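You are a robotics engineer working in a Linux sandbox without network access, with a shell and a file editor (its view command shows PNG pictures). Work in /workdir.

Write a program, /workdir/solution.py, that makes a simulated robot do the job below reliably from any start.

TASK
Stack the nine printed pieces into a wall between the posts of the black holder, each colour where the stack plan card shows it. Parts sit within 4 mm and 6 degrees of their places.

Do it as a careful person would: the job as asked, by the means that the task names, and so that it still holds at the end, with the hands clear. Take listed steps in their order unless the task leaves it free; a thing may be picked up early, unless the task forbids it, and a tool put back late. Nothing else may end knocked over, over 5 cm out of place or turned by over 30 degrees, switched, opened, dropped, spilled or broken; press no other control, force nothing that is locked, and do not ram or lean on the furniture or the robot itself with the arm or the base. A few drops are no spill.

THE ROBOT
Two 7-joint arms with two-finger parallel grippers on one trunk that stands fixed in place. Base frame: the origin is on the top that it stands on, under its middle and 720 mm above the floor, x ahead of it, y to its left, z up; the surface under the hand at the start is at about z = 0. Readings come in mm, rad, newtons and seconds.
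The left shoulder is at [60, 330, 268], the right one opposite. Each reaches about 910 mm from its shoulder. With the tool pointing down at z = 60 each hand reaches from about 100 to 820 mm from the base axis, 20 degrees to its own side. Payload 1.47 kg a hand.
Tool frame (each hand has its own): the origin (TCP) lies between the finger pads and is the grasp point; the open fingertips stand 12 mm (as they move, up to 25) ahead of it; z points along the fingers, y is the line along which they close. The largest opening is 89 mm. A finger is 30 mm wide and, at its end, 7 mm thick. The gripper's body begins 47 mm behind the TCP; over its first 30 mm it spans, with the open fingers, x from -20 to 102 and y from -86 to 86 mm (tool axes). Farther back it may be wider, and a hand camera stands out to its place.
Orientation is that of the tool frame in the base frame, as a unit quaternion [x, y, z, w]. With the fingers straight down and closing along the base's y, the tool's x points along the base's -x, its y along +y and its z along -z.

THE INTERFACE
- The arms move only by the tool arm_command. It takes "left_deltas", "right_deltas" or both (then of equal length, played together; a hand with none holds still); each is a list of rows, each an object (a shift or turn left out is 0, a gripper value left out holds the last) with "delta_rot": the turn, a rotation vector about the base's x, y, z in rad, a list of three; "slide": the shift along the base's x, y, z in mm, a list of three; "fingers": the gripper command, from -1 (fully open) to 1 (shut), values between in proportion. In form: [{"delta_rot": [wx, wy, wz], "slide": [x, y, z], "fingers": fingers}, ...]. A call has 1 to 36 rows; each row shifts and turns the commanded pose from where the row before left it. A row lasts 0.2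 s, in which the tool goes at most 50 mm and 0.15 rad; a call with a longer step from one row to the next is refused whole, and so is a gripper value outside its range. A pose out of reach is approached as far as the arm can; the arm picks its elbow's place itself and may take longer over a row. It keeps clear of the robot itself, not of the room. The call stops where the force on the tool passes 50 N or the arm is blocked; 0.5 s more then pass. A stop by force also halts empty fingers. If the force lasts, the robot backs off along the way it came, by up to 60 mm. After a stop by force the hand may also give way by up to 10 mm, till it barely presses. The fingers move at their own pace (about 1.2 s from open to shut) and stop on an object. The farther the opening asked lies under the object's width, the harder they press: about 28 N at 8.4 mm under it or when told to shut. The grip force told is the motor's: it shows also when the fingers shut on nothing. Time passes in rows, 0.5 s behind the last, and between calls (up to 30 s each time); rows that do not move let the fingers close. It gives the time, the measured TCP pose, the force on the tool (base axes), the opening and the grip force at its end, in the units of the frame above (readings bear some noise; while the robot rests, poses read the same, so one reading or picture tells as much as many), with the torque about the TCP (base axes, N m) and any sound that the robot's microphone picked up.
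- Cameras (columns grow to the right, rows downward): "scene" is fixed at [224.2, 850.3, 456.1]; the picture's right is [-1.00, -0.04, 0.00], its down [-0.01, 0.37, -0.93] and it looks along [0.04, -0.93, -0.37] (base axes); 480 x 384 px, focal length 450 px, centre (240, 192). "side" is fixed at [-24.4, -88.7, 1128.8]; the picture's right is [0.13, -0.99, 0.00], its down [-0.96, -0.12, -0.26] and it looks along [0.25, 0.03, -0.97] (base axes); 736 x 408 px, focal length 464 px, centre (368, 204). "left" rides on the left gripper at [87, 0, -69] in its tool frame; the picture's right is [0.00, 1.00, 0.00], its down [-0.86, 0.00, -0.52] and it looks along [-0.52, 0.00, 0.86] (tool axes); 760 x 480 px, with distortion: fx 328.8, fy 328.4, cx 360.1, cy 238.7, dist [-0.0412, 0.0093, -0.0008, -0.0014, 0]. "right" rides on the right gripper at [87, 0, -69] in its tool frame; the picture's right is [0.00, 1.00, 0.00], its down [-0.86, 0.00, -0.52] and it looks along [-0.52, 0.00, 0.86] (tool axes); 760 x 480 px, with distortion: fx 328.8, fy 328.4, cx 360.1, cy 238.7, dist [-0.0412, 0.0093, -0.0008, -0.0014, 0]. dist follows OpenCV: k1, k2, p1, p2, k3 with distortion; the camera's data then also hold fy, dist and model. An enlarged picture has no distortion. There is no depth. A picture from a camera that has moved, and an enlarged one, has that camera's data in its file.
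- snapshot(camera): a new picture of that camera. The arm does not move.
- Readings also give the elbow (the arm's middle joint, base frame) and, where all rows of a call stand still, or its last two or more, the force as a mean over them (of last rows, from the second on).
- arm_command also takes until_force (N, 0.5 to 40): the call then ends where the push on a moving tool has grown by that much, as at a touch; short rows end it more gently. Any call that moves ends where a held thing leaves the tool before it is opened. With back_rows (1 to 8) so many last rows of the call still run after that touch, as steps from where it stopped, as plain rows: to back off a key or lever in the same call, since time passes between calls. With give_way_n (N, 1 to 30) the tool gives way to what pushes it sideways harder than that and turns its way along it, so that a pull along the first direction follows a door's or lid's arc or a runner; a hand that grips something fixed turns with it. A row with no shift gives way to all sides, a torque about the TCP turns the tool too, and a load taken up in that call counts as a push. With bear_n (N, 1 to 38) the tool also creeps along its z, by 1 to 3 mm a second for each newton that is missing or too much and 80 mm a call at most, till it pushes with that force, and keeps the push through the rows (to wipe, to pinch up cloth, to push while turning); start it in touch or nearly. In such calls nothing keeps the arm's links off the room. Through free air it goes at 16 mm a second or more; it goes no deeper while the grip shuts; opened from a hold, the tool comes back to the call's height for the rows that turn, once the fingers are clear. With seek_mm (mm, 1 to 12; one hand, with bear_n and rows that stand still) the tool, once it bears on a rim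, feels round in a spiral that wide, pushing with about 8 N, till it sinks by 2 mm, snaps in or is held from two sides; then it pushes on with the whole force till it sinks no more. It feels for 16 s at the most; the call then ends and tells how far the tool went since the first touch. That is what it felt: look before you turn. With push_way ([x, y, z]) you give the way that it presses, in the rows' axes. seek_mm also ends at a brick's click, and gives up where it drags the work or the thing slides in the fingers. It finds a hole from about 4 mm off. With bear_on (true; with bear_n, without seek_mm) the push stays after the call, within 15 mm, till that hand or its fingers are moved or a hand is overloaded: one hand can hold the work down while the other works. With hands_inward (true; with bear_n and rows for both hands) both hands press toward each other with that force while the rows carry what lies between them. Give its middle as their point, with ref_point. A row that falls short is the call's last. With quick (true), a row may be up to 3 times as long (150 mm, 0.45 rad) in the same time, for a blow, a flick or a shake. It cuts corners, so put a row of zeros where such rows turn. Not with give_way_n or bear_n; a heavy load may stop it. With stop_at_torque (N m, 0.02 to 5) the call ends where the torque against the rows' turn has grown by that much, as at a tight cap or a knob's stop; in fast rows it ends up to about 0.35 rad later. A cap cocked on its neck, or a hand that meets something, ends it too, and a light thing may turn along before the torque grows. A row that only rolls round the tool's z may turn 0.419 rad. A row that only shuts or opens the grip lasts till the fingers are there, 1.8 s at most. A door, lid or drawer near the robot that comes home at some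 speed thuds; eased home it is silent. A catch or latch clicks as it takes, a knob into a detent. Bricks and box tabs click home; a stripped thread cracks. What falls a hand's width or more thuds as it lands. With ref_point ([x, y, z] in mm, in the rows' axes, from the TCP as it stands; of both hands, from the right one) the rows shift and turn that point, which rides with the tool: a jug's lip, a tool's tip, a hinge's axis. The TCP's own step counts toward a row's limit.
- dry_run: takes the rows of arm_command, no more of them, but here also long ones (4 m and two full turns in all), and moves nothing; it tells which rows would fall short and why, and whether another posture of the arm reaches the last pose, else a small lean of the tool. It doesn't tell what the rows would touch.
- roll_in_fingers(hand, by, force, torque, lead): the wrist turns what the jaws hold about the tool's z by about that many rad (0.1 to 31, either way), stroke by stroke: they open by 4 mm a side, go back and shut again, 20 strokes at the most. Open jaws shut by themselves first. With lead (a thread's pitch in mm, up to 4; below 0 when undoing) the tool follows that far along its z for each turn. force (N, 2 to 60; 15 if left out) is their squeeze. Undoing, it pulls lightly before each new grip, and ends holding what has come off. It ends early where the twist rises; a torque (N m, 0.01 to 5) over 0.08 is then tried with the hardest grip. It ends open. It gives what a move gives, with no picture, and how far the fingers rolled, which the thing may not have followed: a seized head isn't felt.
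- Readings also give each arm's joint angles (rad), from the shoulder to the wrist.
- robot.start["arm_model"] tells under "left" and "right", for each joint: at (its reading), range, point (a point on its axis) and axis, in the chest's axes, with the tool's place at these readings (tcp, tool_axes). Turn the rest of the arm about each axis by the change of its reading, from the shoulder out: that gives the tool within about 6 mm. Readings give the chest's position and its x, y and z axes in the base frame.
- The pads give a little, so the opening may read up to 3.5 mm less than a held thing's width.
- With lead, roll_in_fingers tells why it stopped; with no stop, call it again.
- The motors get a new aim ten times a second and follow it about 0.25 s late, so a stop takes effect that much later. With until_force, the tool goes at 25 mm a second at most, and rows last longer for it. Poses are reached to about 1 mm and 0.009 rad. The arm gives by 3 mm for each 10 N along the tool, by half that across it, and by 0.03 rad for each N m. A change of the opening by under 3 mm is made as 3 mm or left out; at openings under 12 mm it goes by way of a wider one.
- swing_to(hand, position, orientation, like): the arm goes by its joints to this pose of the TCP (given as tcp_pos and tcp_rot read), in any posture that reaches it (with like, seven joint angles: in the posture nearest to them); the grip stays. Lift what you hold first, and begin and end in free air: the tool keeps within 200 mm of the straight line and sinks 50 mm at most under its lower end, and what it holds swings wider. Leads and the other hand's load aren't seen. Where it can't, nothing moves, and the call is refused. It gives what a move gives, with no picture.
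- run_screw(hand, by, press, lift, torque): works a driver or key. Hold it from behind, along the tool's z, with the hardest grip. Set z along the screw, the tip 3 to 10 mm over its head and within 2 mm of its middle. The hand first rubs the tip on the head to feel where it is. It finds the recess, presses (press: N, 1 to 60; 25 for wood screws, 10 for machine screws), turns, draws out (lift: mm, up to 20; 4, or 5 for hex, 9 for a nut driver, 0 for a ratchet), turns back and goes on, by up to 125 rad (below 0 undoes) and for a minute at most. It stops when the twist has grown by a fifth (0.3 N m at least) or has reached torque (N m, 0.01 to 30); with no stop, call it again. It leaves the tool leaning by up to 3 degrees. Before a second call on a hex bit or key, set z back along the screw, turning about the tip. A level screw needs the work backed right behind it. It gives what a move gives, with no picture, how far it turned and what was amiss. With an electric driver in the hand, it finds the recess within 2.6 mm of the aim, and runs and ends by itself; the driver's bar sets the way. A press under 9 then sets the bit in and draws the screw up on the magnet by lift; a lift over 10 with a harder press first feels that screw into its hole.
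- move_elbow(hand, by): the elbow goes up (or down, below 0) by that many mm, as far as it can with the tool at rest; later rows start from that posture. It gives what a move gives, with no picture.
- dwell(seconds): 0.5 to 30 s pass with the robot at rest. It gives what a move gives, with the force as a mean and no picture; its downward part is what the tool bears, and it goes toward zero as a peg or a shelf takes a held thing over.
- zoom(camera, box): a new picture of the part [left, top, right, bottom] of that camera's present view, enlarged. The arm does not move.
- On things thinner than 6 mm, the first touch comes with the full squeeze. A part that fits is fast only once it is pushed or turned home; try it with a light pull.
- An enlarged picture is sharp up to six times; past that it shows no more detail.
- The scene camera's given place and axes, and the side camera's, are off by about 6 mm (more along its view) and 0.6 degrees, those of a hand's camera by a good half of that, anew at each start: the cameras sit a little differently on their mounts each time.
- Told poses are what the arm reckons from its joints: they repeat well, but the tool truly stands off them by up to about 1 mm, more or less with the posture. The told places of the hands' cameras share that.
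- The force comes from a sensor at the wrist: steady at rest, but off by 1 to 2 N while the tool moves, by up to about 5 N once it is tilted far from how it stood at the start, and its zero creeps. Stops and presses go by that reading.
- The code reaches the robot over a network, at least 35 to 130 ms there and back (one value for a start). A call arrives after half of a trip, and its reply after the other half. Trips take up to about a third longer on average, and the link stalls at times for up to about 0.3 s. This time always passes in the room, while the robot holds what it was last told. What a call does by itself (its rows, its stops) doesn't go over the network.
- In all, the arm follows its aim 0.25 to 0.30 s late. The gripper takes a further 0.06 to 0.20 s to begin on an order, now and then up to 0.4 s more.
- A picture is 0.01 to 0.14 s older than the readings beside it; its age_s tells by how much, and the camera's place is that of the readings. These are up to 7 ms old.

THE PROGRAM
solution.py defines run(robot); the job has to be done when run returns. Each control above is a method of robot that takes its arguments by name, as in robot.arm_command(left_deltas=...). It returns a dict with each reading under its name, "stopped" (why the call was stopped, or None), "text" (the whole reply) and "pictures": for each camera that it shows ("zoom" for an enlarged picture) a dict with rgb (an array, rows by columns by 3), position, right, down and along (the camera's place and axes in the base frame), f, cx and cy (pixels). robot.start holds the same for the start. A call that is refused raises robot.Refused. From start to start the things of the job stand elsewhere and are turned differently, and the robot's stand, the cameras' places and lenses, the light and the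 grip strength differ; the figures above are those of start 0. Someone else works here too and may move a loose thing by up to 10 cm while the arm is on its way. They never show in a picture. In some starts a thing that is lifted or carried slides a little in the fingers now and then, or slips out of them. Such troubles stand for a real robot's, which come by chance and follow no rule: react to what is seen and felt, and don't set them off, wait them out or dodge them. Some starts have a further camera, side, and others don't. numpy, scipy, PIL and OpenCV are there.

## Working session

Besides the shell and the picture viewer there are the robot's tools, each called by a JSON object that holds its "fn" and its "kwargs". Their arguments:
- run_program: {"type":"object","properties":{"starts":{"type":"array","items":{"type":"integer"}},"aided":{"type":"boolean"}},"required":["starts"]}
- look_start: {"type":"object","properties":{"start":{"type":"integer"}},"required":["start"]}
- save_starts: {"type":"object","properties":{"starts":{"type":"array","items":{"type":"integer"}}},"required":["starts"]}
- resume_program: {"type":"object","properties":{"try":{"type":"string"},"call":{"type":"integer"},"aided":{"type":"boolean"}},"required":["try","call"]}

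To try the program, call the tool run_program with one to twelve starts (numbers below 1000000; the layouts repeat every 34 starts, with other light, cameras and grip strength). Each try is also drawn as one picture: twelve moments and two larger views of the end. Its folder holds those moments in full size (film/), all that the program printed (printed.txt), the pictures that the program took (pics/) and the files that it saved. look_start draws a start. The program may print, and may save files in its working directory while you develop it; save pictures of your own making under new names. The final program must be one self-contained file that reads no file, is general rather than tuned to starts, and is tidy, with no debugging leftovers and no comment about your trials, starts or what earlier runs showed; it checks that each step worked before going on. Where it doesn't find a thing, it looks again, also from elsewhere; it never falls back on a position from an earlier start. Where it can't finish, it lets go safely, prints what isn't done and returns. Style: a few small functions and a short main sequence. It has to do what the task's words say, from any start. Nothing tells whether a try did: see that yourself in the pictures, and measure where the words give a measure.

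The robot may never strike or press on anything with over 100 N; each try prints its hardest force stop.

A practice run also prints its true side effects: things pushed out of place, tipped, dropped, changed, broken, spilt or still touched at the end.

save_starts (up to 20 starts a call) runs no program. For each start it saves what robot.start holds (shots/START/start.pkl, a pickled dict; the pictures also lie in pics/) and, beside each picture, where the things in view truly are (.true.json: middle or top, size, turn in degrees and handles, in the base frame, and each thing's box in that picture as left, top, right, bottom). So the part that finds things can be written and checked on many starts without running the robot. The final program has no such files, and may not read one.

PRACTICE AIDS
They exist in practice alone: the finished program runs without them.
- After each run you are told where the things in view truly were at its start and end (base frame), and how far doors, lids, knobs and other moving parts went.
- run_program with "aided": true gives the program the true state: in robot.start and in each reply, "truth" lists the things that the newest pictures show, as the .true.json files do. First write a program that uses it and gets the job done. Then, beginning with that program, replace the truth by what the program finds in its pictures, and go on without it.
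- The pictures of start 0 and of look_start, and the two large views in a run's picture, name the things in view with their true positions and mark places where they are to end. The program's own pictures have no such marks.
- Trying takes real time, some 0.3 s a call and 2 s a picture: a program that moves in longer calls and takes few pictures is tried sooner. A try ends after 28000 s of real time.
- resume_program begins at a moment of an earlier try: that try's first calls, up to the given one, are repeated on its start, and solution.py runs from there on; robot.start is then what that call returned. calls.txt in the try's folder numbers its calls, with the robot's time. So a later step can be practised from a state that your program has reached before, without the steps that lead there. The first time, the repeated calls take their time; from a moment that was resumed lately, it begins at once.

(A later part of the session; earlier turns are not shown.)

```bash
cd /workdir && cat parts/d_arm.py parts/e_job.py
```

```text
# ---------------------------------------------------------------- the arms

WIDE_OPEN, PLAY = 88.8, 16.0
HAND = join(box((-25, -55, -43), (25, 55, -85), 8), box((-42, -58, -85), (42, 58, -180), 20),
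            box((-61, -21, -79), (-30, 21, -129), 4), box((69, -19, -61), (117, 19, -111), 12),
            box((36, -10, -88), (85, 10, -132), 8))


def fingertip(opening):
    """How far the fingertips stand ahead of the TCP."""
    return np.sqrt(55.0 ** 2 - (opening / 2 - 9) ** 2) - 30


def fingers(shut, opened):
    """The room that the fingers take up between two openings, in the tool frame."""
    inner, outer, tip = shut / 2, opened / 2, fingertip(shut)
    one = join(box((-15.5, inner, tip), (15.5, outer + 7, tip - 14)),
               box((-16, inner, tip - 12), (16, outer + 14, tip - 40)),
               box((-16, inner + 2, tip - 36), (16, outer + 26, tip - 72), 5),
               box((-8, outer + 20, tip - 52), (8, min(86, outer + 50), -95), 5))
    return join(one, placed(turn("z", 180), one))


def link_solids(side):
    """Balls that cover each link of the arm as it stands with all joints at zero."""
    chains = {1: [((0, 80, 0), (0, 75, 117), 50, 3), ((0, 0, 112), (0, 0, 172), 50, 2)],
              2: [((0, 0, 227), (52, 30, 293), 50, 2)],
              3: [((52, -55, 293), (-25, -50, 387), 48, 3), ((-25, 0, 372), (-25, 0, 477), 46, 3)],
              4: [((-25, -35, 532), (-25, -42, 635), 44, 3)],
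              5: [((-25, 20, 635), (-95, 0, 622), 48, 2), ((-60, 10, 645), (-101, 0, 675), 46, 2)]}
    flip = np.array([1, -side, 1])
    return {link: join(*[balls(start * flip, end * flip, *size) for start, end, *size in rows])
            for link, rows in chains.items()}


class Arm:
    """One arm's kinematics, shape, controls and camera. Both arms share the newest readings."""

    def __init__(self, robot, name, readings):
        self.robot, self.name, self.readings = robot, name, readings
        self.side = 1 if name == "left" else -1
        model, chest = robot.start["arm_model"][name], np.array(robot.start["chest position"])
        self.at, (self.low, self.high) = np.array(model["at"]), np.array(model["range"]).T
        self.points, self.axes = model["point"] + chest, unit(np.array(model["axis"]))
        self.tool_at = frame(model["tcp"] + chest, Rotation.from_matrix(np.transpose(model["tool_axes"])).as_matrix())
        self.shoulder = self.points[0]
        upright = inverse(self.links(np.zeros((1, 7)))[0]) @ frame(self.shoulder)
        self.shapes = {link: placed(upright[link], solids) for link, solids in link_solids(self.side).items()}
        self.column = placed(shift(*self.shoulder[:2]), join(
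            box((-52, -52, -60), (52, 52, 325), 52), box((-110, -25, 0), (0, 25, 65)),
            *[placed(turn("z", angle), box((-64, -27, 0), (64, 27, 12))) for angle in (0, 45, 90, 135)]))
        self.woods = [table_colour(robot.start["pictures"][name]["rgb"])]
        self.mount = np.eye(4)
        self.camera = inverse(self.pose) @ View(robot.start["pictures"][name], WOOD, join()).pose
        self.home = self.posture

    @property
    def pose(self):
        rotation = Rotation.from_quat(self.readings[self.name + "_tcp_rot"]).as_matrix()
        return frame(self.readings[self.name + "_tcp_pos"], rotation)

    @property
    def posture(self):
        return np.array(self.readings[self.name + "_joint angles"])

    @property
    def opening(self):
        return self.readings[self.name + "_gripper_width"]

    def links(self, postures):
        turns = Rotation.from_rotvec(((postures - self.at)[..., None] * self.axes).reshape(-1, 3))
        turns = turns.as_matrix().reshape(-1, 7, 3, 3)
        links = frame(self.points - (turns @ self.points[..., None])[..., 0], turns)
        for joint in range(1, 7):
            links[:, joint] = links[:, joint - 1] @ links[:, joint]
        return links

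    def tools(self, postures):
        return self.links(postures)[:, 6] @ self.tool_at

    def plain_postures(self, goals):
        """Postures with the elbow up that face the goals."""
        wrist = (goals @ shift(z=-247))[:, :3, 3] - self.shoulder
        postures = np.tile([0, 0, 0, 2, 0, 1.15, 0], (len(goals), 1))
        postures[:, 0] = np.arctan2(wrist[:, 1], wrist[:, 0]) * self.axes[0, 2]
        rest = inverse(self.tools(postures)) @ goals
        roll = np.arctan2(rest[:, 1, 0] - rest[:, 0, 1], rest[:, 0, 0] + rest[:, 1, 1])
        postures[:, 6] = roll * (self.axes[6] @ self.tool_at[:3, 2])
        return postures

    def solve(self, goals, near=None):
        """Postures that reach the goals, and how strained each is (infinite if out of reach)."""
        postures = self.plain_postures(goals) if near is None else near + np.zeros((len(goals), 7))
        for _ in range(10 if near is None else 5):
            links = self.links(postures)
            tools = links[:, 6] @ self.tool_at
            axes = (links[..., :3, :3] @ self.axes[..., None])[..., 0]
            levers = tools[:, None, :3, 3] - apply(links, self.points[:, None])[:, :, 0]
            slopes = np.concatenate([np.cross(axes, levers) / 300, axes], 2)
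            square = slopes.swapaxes(1, 2) @ slopes + 1e-3 * np.eye(6)
            error = difference(tools, goals) / (300, 300, 300, 1, 1, 1)
            step = (slopes @ np.linalg.solve(square, error[..., None]))[..., 0]
            postures += step / np.maximum(1, abs(step).max(1, keepdims=True) / 0.5)
        if near is None:
            postures[:, 6] = (postures[:, 6] + np.pi) % (2 * np.pi) - np.pi
        room = np.minimum(postures - self.low, self.high - postures).min(1)
        room = np.minimum(room, np.sqrt(np.linalg.eigvalsh(square)[:, 0]) - 0.04)
        return postures, np.where((length(error) < 2e-3) & (room > 0.08), 0.15 / np.maximum(room, 0.08), np.inf)

    def solids(self, posture):
        links = self.links(posture[None])[0]
        hand = placed(links[6] @ self.tool_at, join(HAND, fingers(self.opening + 9, self.opening)))
        return join(self.column, hand, *[placed(links[link], shape) for link, shape in self.shapes.items()])

    def clearance(self, postures, carried, obstacles):
        """The least gap to the obstacles and to itself; carried are the fingers and their load."""
        links = self.links(postures)
        parts = {link: placed(links[:, link], shape) for link, shape in self.shapes.items()}
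        hand = join(*[placed(links[:, 6] @ self.tool_at, solids) for solids in (HAND, carried)])
        outer = join(hand, parts[5], parts[4])
        return np.min([clearance(join(outer, parts[3], parts[2], parts[1]), obstacles),
                       clearance(outer, self.column, 28) - 8,
                       clearance(placed(inverse(links[:, 1]), outer), self.shapes[1]),
                       clearance(placed(inverse(links[:, 3]), hand), self.shapes[3])], 0)

    def call(self, control, **arguments):
        try:
            reply = getattr(self.robot, control)(**arguments)
        except self.robot.Refused as refusal:
            raise Trouble(f"{control} was refused: {refusal}") from refusal
        self.readings.update(reply)
        return reply

    def slide(self, goal, pace=30.0, **options):
        """Moves the tool straight to the goal at pace mm a row; tells why if it was stopped."""
        way = difference(self.pose, goal)
        count = int(min(36, max(length(way[:3]) / pace, length(way[3:]) / 0.12) + 1))
        row = {"slide": (way[:3] / count).tolist(), "delta_rot": (way[3:] / count).tolist()}
        return self.call("arm_command", **{self.name + "_deltas": [row] * count}, **options)["stopped"]

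    def swing(self, posture):
        goal = self.tools(posture[None])[0]
        return self.call("swing_to", hand=self.name, position=goal[:3, 3].tolist(), like=posture.tolist(),
                         orientation=Rotation.from_matrix(goal[:3, :3]).as_quat().tolist())["stopped"]

    def set_opening(self, opening):
        if abs(opening - self.opening) > 3:
            self.call("arm_command", **{self.name + "_deltas": [{"fingers": 1 - 2 * min(opening / WIDE_OPEN, 1)}]})


# ---------------------------------------------------------------- what is known of the scene

class Scene:
    def __init__(self, robot):
        readings = dict(robot.start)
        self.arms = [Arm(robot, name, readings) for name in ("left", "right")]
        self.card, self.holder = Thing("white", CARD), Thing("black", HOLDER)
        self.pieces = []
        self.area = None        # the part of the table that things were seen to stand on
        self.random = np.random.default_rng(0)

    def other(self, arm):
        return self.arms[arm is self.arms[0]]

    def furniture(self):
        known = [] if self.card.pose is None else [grown(self.card.solids, 7), placed(self.card.pose, BACK_WALL)]
        return join(grown(MAST, 8), *known)

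    def wall(self):
        return [self.holder] + [piece for piece in self.pieces if piece.seated]

    def things(self, *without):
        return join(*[thing.solids for thing in [self.holder, *self.pieces] if thing not in without])

    def obstacles(self, arm, piece=None, other_at_home=False):
        other = self.other(arm)
        body = grown(other.solids(other.home if other_at_home else other.posture), 10)
        return join(TABLE, self.furniture(), self.things(piece), body)

    def view(self, picture, arm=None):
        blockers = grown(join(MAST, *[each.solids(each.posture) for each in self.arms]), 3)
        blockers = blockers[length(blockers[:, :3, 3] - picture["position"]) > 60]
        if arm is None:
            return View(picture, table_colour(picture["rgb"]), blockers)
        arm.woods.append(table_colour(picture["rgb"]))
        return View(picture, np.median(arm.woods, 0), blockers, arm.mount)

    def snapshot(self, arm):
        return self.view(arm.call("snapshot", camera=arm.name)["pictures"][arm.name], arm)

    def watch(self, view, held=None):
        """Brings the loose pieces' poses up to date with a view, and returns those that it shows."""
        seen = []
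        for piece in self.pieces:
            if piece.seated or piece is held:
                continue
            others = join(self.furniture(), self.things(piece, held))
            trial, good, total = Thing(piece.colour, piece.shape, piece.pose), 0, 0
            if piece.pose is not None and support(view, trial, others)[1] > 40:
                adjust([view], {trial: ON_TABLE}, others)
                good, total = support(view, trial, others)
            pose = trial.pose if good > max(35, 0.65 * total) else find_piece(view, piece, others)
            if pose is not None and (piece.pose is None or total or piece.colour != "white"):
                piece.pose = pose
                seen.append(piece)
            elif total > 50 and good < 0.2 * total:
                piece.pose = None
        return seen


# ---------------------------------------------------------------- travelling

def swing_is_clear(arm, first, last, gaps, end_gaps):
    """Whether the straight way between two postures is free and one that swing_to takes."""
    shares = np.linspace(0, 1, int(length((last - first) * (2, 2, 2, 2, 1, 1, 0.5)) / 0.05) + 3)
    postures = first + np.outer(shares, last - first)
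    spots = arm.tools(postures)[:, :3, 3]
    straight = spots[0] + np.outer(shares, spots[-1] - spots[0])
    if length(spots - straight).max() > 160 or spots[:, 2].min() < straight[:, 2].min() - 35:
        return False
    ramp = np.arange(len(shares)) - 1.5
    return (gaps(postures) > np.minimum(12, np.minimum(end_gaps[0] + ramp, end_gaps[1] + ramp[::-1]))).all()


def waypoints(scene, arm, ends, count=60):
    """Postures above and around two ends, and between them with the arm drawn in."""
    near = np.tile(ends, (count // 2, 1))
    offsets = scene.random.uniform((-110, -110, 20), (110, 110, 220), (count, 3))
    offsets[:6] = np.outer(np.repeat((60, 130, 220), 2), (0, 0, 1))
    near = arm.solve(frame(offsets) @ arm.tools(near), near)[0]
    between = ends[0] + scene.random.random((count, 7)) * (ends[1] - ends[0]) + scene.random.normal(0, 0.2, (count, 7))
    between[:, 1:6] += scene.random.random((count, 1)) * ((-0.5, 0, 2, 0, 1.6) - between[:, 1:6])
    return np.clip(np.vstack([near, between]), arm.low + 0.1, arm.high - 0.1)


def shortest_route(costs, is_clear):
    """The cheapest row of nodes from the first to the second whose legs all prove clear, or None."""
    checked = set()
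    for _ in range(250):
        before, route = dijkstra(costs, indices=0, return_predecessors=True)[1], [1]
        if before[1] < 0:
            break
        while route[0]:
            route.insert(0, before[route[0]])
        for leg in zip(route, route[1:]):
            if leg not in checked and not is_clear(list(leg)):
                costs[leg] = 0
                costs[leg[0]] *= 1.01
                costs[:, leg[1]] *= 1.01
                break
            checked.add(leg)
        else:
            return route
    return None


def find_way(scene, arm, goal, carried, piece):
    """Postures to swing through to the goal, above all that lies on the table."""
    obstacles = join(placed(shift(z=CUBE), TABLE), scene.obstacles(arm, piece))
    gaps = partial(arm.clearance, carried=carried, obstacles=obstacles)
    ends = np.array([arm.posture, goal])
    for _ in range(3):
        nodes = waypoints(scene, arm, ends)
        nodes = np.vstack([ends, nodes[gaps(nodes) > 15]])
        room = gaps(nodes)
        costs = abs(nodes[:, None] - nodes).max(2) + 0.3 * length(nodes[:, None] - nodes) + 1
        route = shortest_route(costs, lambda leg: swing_is_clear(arm, *nodes[leg], gaps, room[leg]))
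        if route:
            return nodes[route[1:]]
    raise Trouble(f"the {arm.name} arm has no free way")


def travel(scene, arm, goal, piece=None):
    """Swings an arm, with the piece that it holds, to a posture."""
    if abs(arm.posture - goal).max() < 0.3 and abs(arm.pose - arm.tools(goal[None])[0])[:3, :3].max() < 0.02 \
            and length((arm.pose - arm.tools(goal[None])[0])[:3, 3]) < 3:
        return
    carried = fingers(arm.opening, arm.opening)
    if piece:
        carried = join(carried, placed(inverse(arm.pose), grown(piece.solids, 3)))
    for posture in find_way(scene, arm, goal, carried, piece):
        stopped = arm.swing(posture)
        if stopped:
            raise Trouble(f"the {arm.name} arm was stopped: {stopped}")


def choose_home(scene, arm):
    """A folded posture in which an arm waits: turned outward if the room allows, else facing the holder."""
    toward = scene.holder.pose[:3, 3] - arm.shoulder
    postures = np.linspace((np.arctan2(toward[1], toward[0]), -0.75, 0, 2.35, 0, 1.55, 0),
                           (1.6 * arm.side, -0.4, 0, 2.15, 0, 1.4, 0), 20) * (arm.axes[0, 2], 1, 1, 1, 1, 1, 1)
    gaps = arm.clearance(postures, fingers(0, WIDE_OPEN), scene.furniture())
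    return postures[-1 if gaps[5:].min() > 15 else gaps.argmax()]


def make_room(scene, arm):
    other = scene.other(arm)
    travel(scene, other, other.home)


def look_at(scene, target, arms, distance=360.0, unlike=(), side=(0, 0, 1)):
    """Aims a hand's camera at a point, if it can from the given side and turned unlike the given views."""
    count, options = 500, []
    toward = unit(unit(np.array(side)) + scene.random.normal(0, 0.35, (count, 3)) * (1, 1, 0))
    right = unit(np.cross(toward, scene.random.normal(size=(count, 3))))
    cameras = frame(target + distance * toward, np.stack([right, np.cross(right, toward), -toward], 2))
    wishes = 12 * (1 - toward @ unit(np.array(side))) + sum(4 * (right @ view.pose[:3, 0]) for view in unlike)
    for arm in arms:
        postures, strain = arm.solve(cameras @ inverse(arm.camera))
        costs = wishes + strain + 0.5 * abs(postures - arm.posture).max(1)
        gaps = arm.clearance(postures, fingers(0, WIDE_OPEN), grown(scene.obstacles(arm, other_at_home=True), 15))
        options += [(cost, arm, posture) for cost, posture in zip(costs[gaps > 15], postures[gaps > 15]) if cost < np.inf]
    if not options:
        raise Trouble("no hand can look there")
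    _, arm, posture = min(options, key=itemgetter(0))
    make_room(scene, arm)
    travel(scene, arm, posture)
    return scene.snapshot(arm)


# ---------------------------------------------------------------- planning the handling

GRIP = np.dtype([("pose", float, (4, 4)), ("width", float), ("cost", float)])
BACK_OFF, LIFT = 70.0, 50.0


@dataclass
class Move:
    """One pick and place; a target of None is the piece's slot in the wall."""
    cost: float
    arm: Arm
    grip: np.void
    target: np.ndarray = None


def make_grips(shape):
    """The tool poses, in a piece's frame, in which both pads bear squarely on it."""
    found, cells = [], shape[:, :3, 3]
    pad = grid(np.linspace(-13, 13, 7), [0], np.linspace(-12, 21, 9))
    rim = np.r_[pad, grid((-19, 19), [0], range(-44, 29, 8)), grid((-9, 0, 9), [0], (28, -24, -44))]
    for axis, base in enumerate((turn("z", 90), frame(), turn("x", 90))):
        for angle in range(0, 360, 15):
            tools = base @ turn("y", angle) @ frame(grid(np.arange(-42, 43, 3.5), [0], np.arange(-54, 20, 3)))
            across = [k for k in range(3) if k != axis]
            over = (abs(apply(tools, rim)[:, :, None, across] - cells[:, across]) < CUBE / 2 + 0.5).all(-1)
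            low, high = np.where(over, cells[:, axis], 99).min(2), np.where(over, cells[:, axis], -99).max(2)
            bears = ((low == low.min(1)[:, None]) & (high == high.max(1)[:, None]) & over.any(2))[:, :len(pad)]
            grips, share = np.zeros(len(tools), GRIP), bears.mean(1)
            middle = (apply(tools, pad) * bears[..., None]).mean(1) / np.maximum(share, 0.01)[:, None]
            tools[:, axis, 3] = (low.min(1) + high.max(1)) / 2
            grips["pose"], grips["width"] = tools, high.max(1) - low.min(1) + CUBE
            grips["cost"] = 0.6 / np.maximum(share, 0.01) + length(middle[:, across]) / 25
            clear = apply(inverse(tools), corners(shape).reshape(-1, 3))[..., 2].min(1) > -38
            found.append(grips[clear & (share > 0.22) & (grips["width"] < 60)])
    grips = np.concatenate(found * 2)
    grips["pose"][len(grips) // 2:] @= turn("z", 180)
    return grips


def finger_room(grips):
    narrow, wide = (fingers(width, width + PLAY) for width in (CUBE, CUBE + PITCH))
    return np.where((grips["width"] > 40)[:, None, None, None], wide, narrow)


def rated(grips, pose, obstacles=join(), tilt_cost=1.0):
    """Those grips that leave the hand free with the piece at a pose, with their costs raised to suit."""
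    tilt = np.degrees(np.arccos(np.clip(-(pose @ grips["pose"])[:, 2, 2], -1, 1)))
    grips, tilt = grips[tilt < 65], tilt[tilt < 65]
    hands = join(*[placed(pose @ grips["pose"], solids) for solids in (HAND, finger_room(grips))])
    lowest = hands[..., 2, 3] - (abs(hands[..., 2, :3]) * (hands[..., 4, :3] - hands[..., 4, 3:])).sum(-1)
    above = (lowest - hands[..., 4, 3]).min(1) > 3
    grips, gaps = grips[above], clearance(hands[above], obstacles, 10.0)
    grips["cost"] += tilt_cost * (tilt[above] / 45) ** 2 + 4 / np.maximum(gaps, 1)
    return grips[gaps > 2.5]


def varied(grips, each=2):
    """The best few grips of each direction."""
    grips = grips[np.argsort(grips["cost"])]
    _, kinds = np.unique(np.rint(grips["pose"][:, :3, :3] * 19.3).astype(int), axis=0, return_inverse=True)
    return grips[sorted(index for kind in set(kinds) for index in np.flatnonzero(kinds == kind)[:each])]


def way_out(scene, piece, in_wall):
    """The shifts that take a held piece from its place into free air."""
    if not in_wall:
        return [shift(z=LIFT)]
    cubes = apply(piece.slot, piece.shape[:, :3, 3])
    near = [cube[2] for other in scene.pieces if other.seated and other is not piece
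            for cube in apply(other.slot, other.shape[:, :3, 3]) if abs(cube[0] - cubes[:, 0]).min() < 1.5 * PITCH]
    rise = max(near, default=0) + PITCH + 12 - cubes[:, 2].min()
    aside = -8 * np.sign(piece.slot[0, 3])
    return [frame(scene.holder.pose[:3, :3] @ step) for step in ((0, 0, rise), (aside, 0, rise), (aside, -60, rise + 10))]


def strain_at(scene, arm, piece, poses, grips, in_wall=False, margin=0):
    """The cost for an arm of coming to, holding and leaving a piece at these poses; infinite where it can't."""
    obstacles = grown(scene.obstacles(arm, piece, other_at_home=True)[1:], margin)
    tools, room = poses @ grips["pose"], finger_room(grips)
    goals = [tools, tools @ shift(z=-BACK_OFF), tools @ shift(z=-BACK_OFF / 3), shift(z=100) @ tools @ shift(z=-BACK_OFF)]
    goals += [step @ tools for step in way_out(scene, piece, in_wall)[::2]]
    postures, costs = arm.solve(tools) if len(grips) else (None, np.zeros(0))
    for goal in goals:
        left = np.flatnonzero(costs < np.inf)
        if len(left):
            reached, strain = arm.solve(goal[left], postures[left])
            gaps = arm.clearance(reached, room[left], obstacles)
            costs[left] = np.maximum(costs[left], np.where(gaps > 2, strain + 12 / np.maximum(gaps, 2), np.inf))
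    return costs + np.maximum(length(tools[:, :2, 3] - arm.shoulder[:2]) - 420, 0) / 150


def holds(scene, piece, pose, grips, in_wall=False):
    """The moves, still without a target, in which an arm can hold the piece at a pose."""
    grips = varied(grips)
    return [Move(cost + grip["cost"], arm, grip) for arm in scene.arms
            for grip, cost in zip(grips, strain_at(scene, arm, piece, pose, grips, in_wall)) if cost < np.inf]


def free_places(scene, piece, count=1000):
    """Random poses on the table with room for a piece, and a cost for lying far off the direct way."""
    spots = apply(scene.holder.pose, grid(range(-480, 481, 20), range(-300, 201, 20), [0]))
    spots = spots[scene.area.find_simplex(spots[:, :2]) >= 0]
    fixed = join(scene.furniture(), scene.things(piece), *[arm.column for arm in scene.arms])
    spots = spots[clearance(placed(frame(spots), box((-58, -58, -58), (58, 58, 130), 58)), fixed) > 5]
    spots = scene.random.choice(spots, count)
    detour = length(spots - piece.pose[:3, 3]) + length(spots - (scene.holder.pose @ piece.slot)[:3, 3])
    return frame(spots) @ turn("z", scene.random.uniform(0, 360, count)), detour / 600


def tried_at(scene, piece, moves, places, costs):
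    """Draws one of the moves for each place, the cheap ones more often, and adds its cost there."""
    own = np.array([move.cost for move in moves])
    drawn = scene.random.choice(len(moves), len(places), p=softmax(-0.7 * own))
    costs, grips = costs + own[drawn], np.array([move.grip for move in moves], GRIP)[drawn]
    for arm in scene.arms:
        mine = np.array([move.arm is arm for move in moves])[drawn] & (costs < np.inf)
        costs[mine] += strain_at(scene, arm, piece, places[mine], grips[mine], margin=15)
    return [moves[index] for index in drawn], costs


def moved_grip(twin, grip):
    return np.array((twin @ grip["pose"], grip["width"], grip["cost"]), GRIP)[()]


def plan_regrip(scene, piece, picks, sequels):
    """The best move that sets a piece down so that one of the moves listed for that rest can follow."""
    best = Move(np.inf, None, None)
    for (rest, lean), lasts in zip(rests(piece.shape), sequels):
        firsts = [replace(move, grip=moved_grip(twin, move.grip), target=twin) for twin in symmetries(piece.shape)
                  if lasts for move in holds(scene, piece, piece.pose, rated(picks, rest @ twin))]
        if firsts:
            places, costs = free_places(scene, piece)
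            firsts, costs = tried_at(scene, piece, firsts, places @ rest, costs + 0.3 / lean)
            lasts, costs = tried_at(scene, piece, lasts, places @ rest, costs)
            costs += [0.7 * (first.arm is not last.arm) for first, last in zip(firsts, lasts)]
            if costs.min() < best.cost:
                first, place = firsts[costs.argmin()], places[costs.argmin()] @ rest
                best = Move(costs.min(), first.arm, moved_grip(inverse(first.target), first.grip), place @ first.target)
    return best if best.arm else None


def plan_direct(scene, piece, ends, fixed, limit):
    """The best move that takes a piece, as it stands, into the wall with one of the given grips."""
    slot, options = scene.holder.pose @ piece.slot, []
    for pose in piece.pose @ symmetries(piece.shape):
        for move in holds(scene, piece, pose, rated(ends, pose, fixed)):
            strain = strain_at(scene, move.arm, piece, slot, move.grip[None], True)[0]
            if move.grip["cost"] + strain < limit:
                options.append((move.cost + strain, move, pose))
    if not options:
        return None
    _, move, piece.pose = min(options, key=itemgetter(0))
    return move


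def plan_move(scene, piece, grips):
    """The next move for a piece: into the wall, else to where it is one or two new grips away from it."""
    fixed, slot = join(scene.furniture(), scene.things(piece)), scene.holder.pose @ piece.slot
    poses = [rest for rest, _ in rests(piece.shape)]
    ends = rated(grips[abs(grips["pose"][:, 1, 1]) > 0.9], slot, fixed, 2.0)
    into_wall = [holds(scene, piece, slot, rated(ends, rest), True) for rest in poses]
    if not any(into_wall):
        raise Trouble("no hand can reach its slot")
    limit = min(move.cost for moves in into_wall for move in moves) + 4
    into_wall = [[move for move in moves if move.cost < limit] for moves in into_wall]
    picks = rated(grips, piece.pose, fixed)
    move = plan_direct(scene, piece, ends, fixed, limit + 1) or plan_regrip(scene, piece, picks, into_wall)
    if not move:
        leading = np.concatenate([rated(grips, rest) for rest, moves in zip(poses, into_wall) if moves])
        move = plan_regrip(scene, piece, picks, [
            [Move(grip["cost"], arm, grip) for grip in varied(rated(leading, rest)) for arm in scene.arms] for rest in poses])
    if not move:
        raise Trouble("no hand can move it")
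    return move
```

```bash
cd /workdir && cat parts/f_main.py dev/debug.py dev/lib.py
```

```text
# ---------------------------------------------------------------- looking round

def find_fixtures(scene, pictures):
    """Finds the card and the holder, drawing the hands in and turning them until both are seen."""
    views = [scene.view(picture) for picture in pictures.values()]
    for inward, angle in ((60, 30), (0, -60), (0, 90), (0, -120), (0, 60)):
        scene.card.pose = find_card(views)
        scene.holder.pose = None if scene.card.pose is None else find_holder(views, scene.card)
        if scene.holder.pose is not None:
            return views
        for arm in scene.arms:
            x, y = inward * unit(arm.shoulder[:2] - arm.pose[:2, 3])
            arm.slide(shift(x, y, inward / 2) @ arm.pose @ turn("z", angle))
            views.append(scene.snapshot(arm))
    raise Trouble("the card and the holder were not both found")


def building_order(plan):
    """The pieces, each after all that lie below it."""
    waiting, order = [piece_from_plan(colour, plan) for colour in COLOURS], []
    while waiting:
        done = np.isin(plan, [piece.colour for piece in order])
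        ready = [piece for piece in waiting if (done | (plan == piece.colour))[:-1][plan[1:] == piece.colour].all()]
        if not ready:
            raise Trouble("the plan cannot be stacked from above")
        order.append(min(ready, key=lambda piece: piece.slot[2, 3]))
        waiting.remove(order[-1])
    return order


def learn_plan(scene, views):
    for _ in range(5):
        plan = read_plan(views, scene.card)
        if plan is not None:
            return building_order(plan)
        face = scene.card.pose @ CARD_FACE @ frame(card_cells().mean(0))
        views = [look_at(scene, face[:3, 3], scene.arms, side=(0, 0, 0.5) - face[:3, 1])]
        pose = find_card(views)
        scene.card.pose = scene.card.pose if pose is None else pose
    raise Trouble("the card could not be read")


def calibrate(scene, arm):
    """Finds how a hand's camera truly sits, from differently turned views of the holder."""
    views, seen = [], {scene.holder}
    for _ in range(3):
        views.append(look_at(scene, scene.holder.pose[:3, 3], [arm], unlike=views))
        seen.update(scene.watch(views[-1]))
    things = [thing for thing in [scene.holder, *scene.pieces] if thing in seen and thing.pose is not None]
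    arm.mount = adjust(views, dict.fromkeys(things, ON_TABLE), scene.furniture(), (12, 9, 6, 4, 3, 2, 1.5, 1.5),
                       ARM_ERROR, MOUNT_ERROR)


def search(scene):
    """Looks round the table until every piece is found."""
    places = [(-260, 0), (260, 0), (0, -100), (-380, -120), (380, -120), (0, 80), (-330, 130), (330, 130)]
    for x, y in places * 2:
        if all(piece.pose is not None for piece in scene.pieces):
            return
        with suppress(Trouble):
            scene.watch(look_at(scene, (scene.holder.pose @ shift(x, y))[:3, 3], scene.arms))
    raise Trouble("not found: " + ", ".join(piece.colour for piece in scene.pieces if piece.pose is None))


def survey(scene, pictures):
    views = find_fixtures(scene, pictures)
    for arm in scene.arms:
        arm.home = choose_home(scene, arm)
    scene.pieces = learn_plan(scene, views)
    for arm in scene.arms:
        calibrate(scene, arm)
    search(scene)
    feet = corners(join(scene.things(), scene.card.solids)).reshape(-1, 3)[:, :2]
    scene.area = Delaunay(np.vstack([feet, *[arm.shoulder[:2] for arm in scene.arms]]))


# ---------------------------------------------------------------- handling

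def is_near(first, second, distance, degrees):
    gap = difference(first, second)
    return length(gap[:3]) < distance and length(gap[3:]) < np.radians(degrees)


def come_near(scene, arm, tool, first, piece=None):
    """Travels to a first pose, in a posture from which the tool pose is reached."""
    posture, strain = arm.solve(first[None], arm.solve(tool[None])[0])
    if np.isinf(strain[0]):
        raise Trouble("out of reach")
    travel(scene, arm, posture[0], piece)


def let_go(arm, width):
    arm.set_opening(width + PLAY)
    arm.slide(arm.pose @ shift(z=-BACK_OFF), 15)


def pick(scene, piece, move):
    """Grips a piece and lifts it; returns its pose in the tool frame."""
    arm, grip, planned = move.arm, move.grip, piece.pose
    make_room(scene, arm)
    arm.set_opening(grip["width"] + PLAY)
    come_near(scene, arm, planned @ grip["pose"], planned @ grip["pose"] @ shift(z=-BACK_OFF))
    if piece not in scene.watch(scene.snapshot(arm)) or not is_near(planned, piece.pose, 8, 8):
        raise Trouble("it is not where it was")
    tool = piece.pose @ grip["pose"]
    arm.slide(tool @ shift(z=10 - BACK_OFF))
    blocked = arm.slide(tool, 4, until_force=5)
    if not blocked:
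        arm.set_opening(0)
    if blocked or abs(arm.opening + 1.5 - grip["width"]) > 3:
        let_go(arm, grip["width"])
        raise Trouble("the grip missed")
    hold = inverse(arm.pose) @ piece.pose
    arm.slide(shift(z=LIFT) @ arm.pose, 15)
    piece.pose = arm.pose @ hold
    return hold


def check_hold(scene, arm, piece, hold, wall=()):
    """Fits the held piece, and any parts of the wall, to a new picture. Returns the piece's pose in
    the tool frame, and what turns true poses into those that the arm reckons."""
    view = scene.snapshot(arm)
    piece.pose = arm.pose @ hold
    freedoms = {thing: FIXED if thing is scene.holder else freedom(thing.pose, IN_WALL) for thing in wall}
    freedoms[piece] = freedom(arm.pose, IN_FINGERS)
    adjust([view], freedoms, arm_error=np.multiply(ARM_ERROR, bool(wall)), reaches=(4, 3, 2, 1.5, 1.5))
    reckoned = view.told @ inverse(view.pose)
    return inverse(arm.pose) @ reckoned @ piece.pose, reckoned


def set_on_table(scene, piece, move, hold):
    arm, tool = move.arm, move.target @ inverse(hold)
    come_near(scene, arm, tool, shift(z=LIFT) @ tool, piece)
    check_hold(scene, arm, piece, hold)
    arm.slide(shift(z=6) @ tool, 15)
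    arm.slide(shift(z=-1) @ tool, 1.2, until_force=3)
    let_go(arm, move.grip["width"])
    piece.pose = move.target
    scene.watch(scene.snapshot(arm))


def best_seat(scene, piece):
    """The pose near a piece's slot that keeps it clearest of its neighbours, let down till it rests."""
    wall = join(*[thing.solids for thing in scene.wall()])
    offsets, heights = np.arange(-2, 2.01, 0.1), np.arange(3, -5, -0.2)
    seats = scene.holder.pose @ piece.slot @ shift(offsets)
    way = join(*[placed(shift(z=height), piece.shape) for height in (5, 30)])
    seat = seats[np.argmax(clearance(placed(seats, way), wall, 0.9) - 0.05 * abs(offsets))]
    seats = seat @ shift(z=heights)
    return seats[np.argmax(clearance(placed(seats, piece.shape), grown(wall, -0.0)) < 0)]


def set_in_wall(scene, piece, move, hold):
    arm, steps = move.arm, way_out(scene, piece, True)
    tool = scene.holder.pose @ piece.slot @ inverse(hold)
    come_near(scene, arm, tool, steps[-1] @ tool, piece)
    seen, reckoned = check_hold(scene, arm, piece, hold, scene.wall())
    seat = best_seat(scene, piece)
    tool = reckoned @ seat @ inverse(hold)
    arm.slide(steps[1] @ tool)
    arm.slide(steps[0] @ tool)
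    check_hold(scene, arm, piece, hold, scene.wall())
    arm.slide(shift(z=6) @ tool, 3, until_force=4)
    arm.slide(shift(z=-1) @ tool, 1.2, until_force=3)
    check_hold(scene, arm, piece, hold, scene.wall())
    let_go(arm, CUBE)
    piece.pose, piece.seated = seat, True
    scene.snapshot(arm)


def stack(scene, piece):
    grips = make_grips(piece.shape)
    for _ in range(6):
        try:
            search(scene)
            move = plan_move(scene, piece, grips)
            hold = pick(scene, piece, move)
            (set_in_wall if move.target is None else set_on_table)(scene, piece, move, hold)
        except Trouble as trouble:
            print(f"{piece.colour} piece: {trouble}")
        if piece.seated:
            return
    raise Trouble(f"the {piece.colour} piece could not be stacked")


def run(robot):
    scene = Scene(robot)
    try:
        survey(scene, robot.start["pictures"])
        for piece in scene.pieces:
            stack(scene, piece)
    except Trouble as trouble:
        print("Not done:", trouble)
    for arm in scene.arms:
        travel(scene, arm, arm.home)


# ================================================================ DEV ONLY
import pickle as _pk, time as _tm, traceback as _tb, sys as _sys, copy as _cp
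np.set_printoptions(precision=2,suppress=True,linewidth=200)
_LOG=[];_S={};_T0=_tm.time();_F=open('trace.txt','w')
def _p(*a): print(*a,file=_F,flush=True)
def _d(a,b):
    g=difference(a,b);return np.r_[g[:3],np.degrees(g[3:])]
def _where(): return '/'.join(f.name for f in _tb.extract_stack() if f.name in globals() and not f.name.startswith('_') and f.name not in('run','stack'))
_call=Arm.call
def _c(self,control,**a):
    r=_call(self,control,**a);n=self.name
    if control in('snapshot','zoom'):
        sc=_S['scene'];pic=dict(list(r['pictures'].values())[0]);pic['rgb']=cv2.imencode('.png',pic['rgb'])[1]
        _LOG.append(dict(where=_where(),arm=n,pic=pic,truth=r.get('truth'),mount=self.mount,wood=np.median(self.woods,0),card=sc.card.pose,holder=sc.holder.pose,piece=_S.get('piece'),
            readings={k:v for k,v in self.readings.items() if k.startswith(('left_','right_'))},pieces={p.colour:(p.pose,p.seated) for p in sc.pieces},hold=_S.get('hold')))
        _p('  #%d pic %d %s %s'%(_S.get('n',0)+1,len(_LOG)-1,control,_where()))
    else: _p('  #%d %s %s t=%.0f/%.0f w=%.1f F=%s %s'%(_S.get('n',0)+1,n,control,r['time_s'],_tm.time()-_T0,self.opening,np.array(r[n+'_wrist_force']),r['stopped'] or ''),r.get('sound') or r.get('sounds') or '')
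    _S['n']=_S.get('n',0)+1
    return r
Arm.call=_c
_slide=Arm.slide
def _s(self,goal,*a,**k):
    d=_d(self.pose,goal);r=_slide(self,goal,*a,**k);_p('      slide',d[:3],'err',_d(goal,self.pose));return r
Arm.slide=_s
_init=Scene.__init__
def _i(self,robot): _init(self,robot);_S['scene']=self
Scene.__init__=_i
def _wrap(name,before=None,after=None):
    f=globals()[name]
    def _g(*a,**k):
        if before: before(*a,**k)
        r=f(*a,**k)
        if after: after(r,*a,**k)
        return r
    globals()[name]=_g
_tilt=lambda T:round(np.degrees(np.arccos(-T[2,2]*.999999)))
_wrap('plan_move',lambda sc,p,*a:_S.update(piece=p.colour),lambda m,sc,p,*a:_p('PLAN',p.colour,m.arm.name,'cost %.1f'%m.cost,'at',p.pose[:3,3],'tilt',_tilt(p.pose@m.grip['pose']),'w',m.grip['width'],'->',*(('wall',_tilt(m.grip['pose'])) if m.target is None else (m.target[:3,3],_tilt(m.target@m.grip['pose'])))))
_wrap('calibrate',None,lambda r,sc,arm:_p('MOUNT',arm.name,_d(np.eye(4),arm.mount),'holder',_d(np.eye(4),sc.holder.pose)))
_wrap('check_hold',lambda sc,arm,p,h,*a:_S.update(hold=h),lambda r,sc,arm,p,h,*a:(_S.update(hold=None),_p('      hold change',_d(h,r[0]),'reckon',_d(arm.pose,r[1]@arm.pose))))
_wrap('best_seat',None,lambda r,sc,p:_p('      seat',_d(p.slot,inverse(sc.holder.pose)@r)))
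_run=run
def run(robot):
    try: _run(robot)
    except Exception: _tb.print_exc(file=_sys.stdout)
    finally:
        _pk.dump(_LOG,open('log.pkl','wb'));print('real %.0f s, cpu %.0f s, %d pictures'%(_tm.time()-_T0,_tm.process_time(),len(_LOG)))
import pickle,time,sys,json,glob,os
os.environ['OMP_NUM_THREADS']=os.environ['OPENBLAS_NUM_THREADS']='1'
_f=f'/tmp/sol_{os.getpid()}.py'
open(_f,'w').write(''.join(open(f).read() for f in sorted(glob.glob('/workdir/parts/[a-z]_*.py'))))
exec(compile(open(_f).read(),_f,'exec'))
np.set_printoptions(precision=1,suppress=True,linewidth=170)
PAL=np.array([[180,100,255],[0,0,255],[0,128,255],[0,255,255],[0,200,0],[160,160,0],[255,60,0],[160,0,120],[255,255,255],[0,0,0],[90,110,130]],'u1')
PLAN=np.array([[dict(P='purple',T='teal',O='orange',K='pink',G='green',R='red',B='blue',W='white',Y='yellow')[c] for c in r] for r in['PTTTTOOOK','PPGRROKKK','PBGGRRWYY','BBBGWWWYY']])
def xyh(T): return np.r_[T[:2,3],np.degrees(np.arctan2(T[1,0],T[0,0]))]
def truth(s):
    th={}
    for f in glob.glob(f'/workdir/shots/{s}/pics/*.true.json'):
        for t in json.load(open(f))['things']: th[t['name'].split()[0]]=t
    return th
def true_pose(pc,t):
    cc=corners(pc.shape).reshape(-1,3)
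    return shift(*t['centre'][:2],13.5)@turn('z',t['yaw'])@turn('x',-90)@frame(-(cc.min(0)+cc.max(0))/2)
class Fake:
    class Refused(Exception): pass
    def __init__(s,start): s.start=start; s.swings=0; s.t=0
    def swing_to(s,hand,position,orientation,like):
        s.swings+=1
        return {'stopped':None,hand+'_tcp_pos':position,hand+'_tcp_rot':orientation,hand+'_joint angles':like}
_fw=find_way
def find_way(scene,arm,goal,carried,piece):
    try: return _fw(scene,arm,goal,carried,piece)
    except Trouble:
        o=scene.other(arm)
        obs=dict(table=placed(shift(z=CUBE),TABLE),card=grown(scene.card.solids,7),wall=placed(scene.card.pose,BACK_WALL),mast=grown(MAST,8),things=scene.things(piece),other=grown(o.solids(o.posture),10),none=join())
        for q in(arm.posture,goal): print('   ',arm.name,q,arm.tools(q[None])[0,:3,3],{n:int(c) for n,ob in obs.items() if (c:=arm.clearance(q[None],carried,ob)[0])<20})
        raise
def D(a,b):
    g=difference(a,b);return np.r_[g[:3],np.degrees(g[3:])]
class Log:
    def __init__(s,n,st='*'):
        s.dir=glob.glob(f'/workdir/runs/{int(n):03d}_start{st}')[0];s.L=pickle.load(open(s.dir+'/log.pkl','rb'))
        s.sc=Scene(Fake(pickle.load(open('/workdir/shots/0/start.pkl','rb'))));s.sc.pieces=building_order(PLAN);s.P={p.colour:p for p in s.sc.pieces}
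    def at(s,i):
        e=s.L[i];sc=s.sc;sc.arms[0].readings.update(e['readings']);arm=s.arm=sc.arms[e['arm']=='right'];arm.mount=e['mount'];arm.woods=[e['wood']]*9
        sc.card.pose,sc.holder.pose=e['card'],e['holder']
        for c,(T,se) in e['pieces'].items(): s.P[c].pose,s.P[c].seated=T,se
        s.piece=s.P.get(e['piece']);s.e=e
        if e['hold'] is not None: s.piece.pose=arm.pose@e['hold']
        s.pic=dict(e['pic'],rgb=cv2.imdecode(e['pic']['rgb'],1));s.truth={t['name'].split()[0]:t for t in e['truth'] or []}
        return sc.view(s.pic,arm)
def draw(v,things,k=2,gamma=.6,crop=None,others=join()):
    im=cv2.resize((255*np.clip(v.rgb[...,::-1]/255,0,1)**gamma).astype('u1'),None,fx=k,fy=k,interpolation=cv2.INTER_CUBIC)
    for t in things:
        if t.pose is None: continue
        pts,n,off,noise=edge_offsets(v,t,join(others,*[o.solids for o in things if o is not t]),1.5)
        for u,o,z in zip((v.project(pts)+.5)*k-.5,off,noise): cv2.circle(im,tuple(np.rint(u*8).astype(int).tolist()),10,((255,255,255) if t.colour!='white' else (255,0,0)) if abs(o)<2*z else (0,0,0) if o!=o else (0,0,255),-1,cv2.LINE_AA,3)
    return im if crop is None else im[int(crop[1]*k):int(crop[3]*k),int(crop[0]*k):int(crop[2]*k)]
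def sheet(ims,cols,f='/workdir/dev/m.png'):
    h=max(i.shape[0] for i in ims);w=max(i.shape[1] for i in ims);ims=[np.pad(i,((0,h-i.shape[0]),(0,w-i.shape[1]),(0,0))) for i in ims]
    while len(ims)%cols: ims.append(0*ims[0])
    cv2.imwrite(f,np.vstack([np.hstack(ims[i:i+cols]) for i in range(0,len(ims),cols)]))
def centre(p):
    cc=corners(p.shape).reshape(-1,3);return apply(p.pose,(cc.min(0)+cc.max(0))[None]/2)[0]
```

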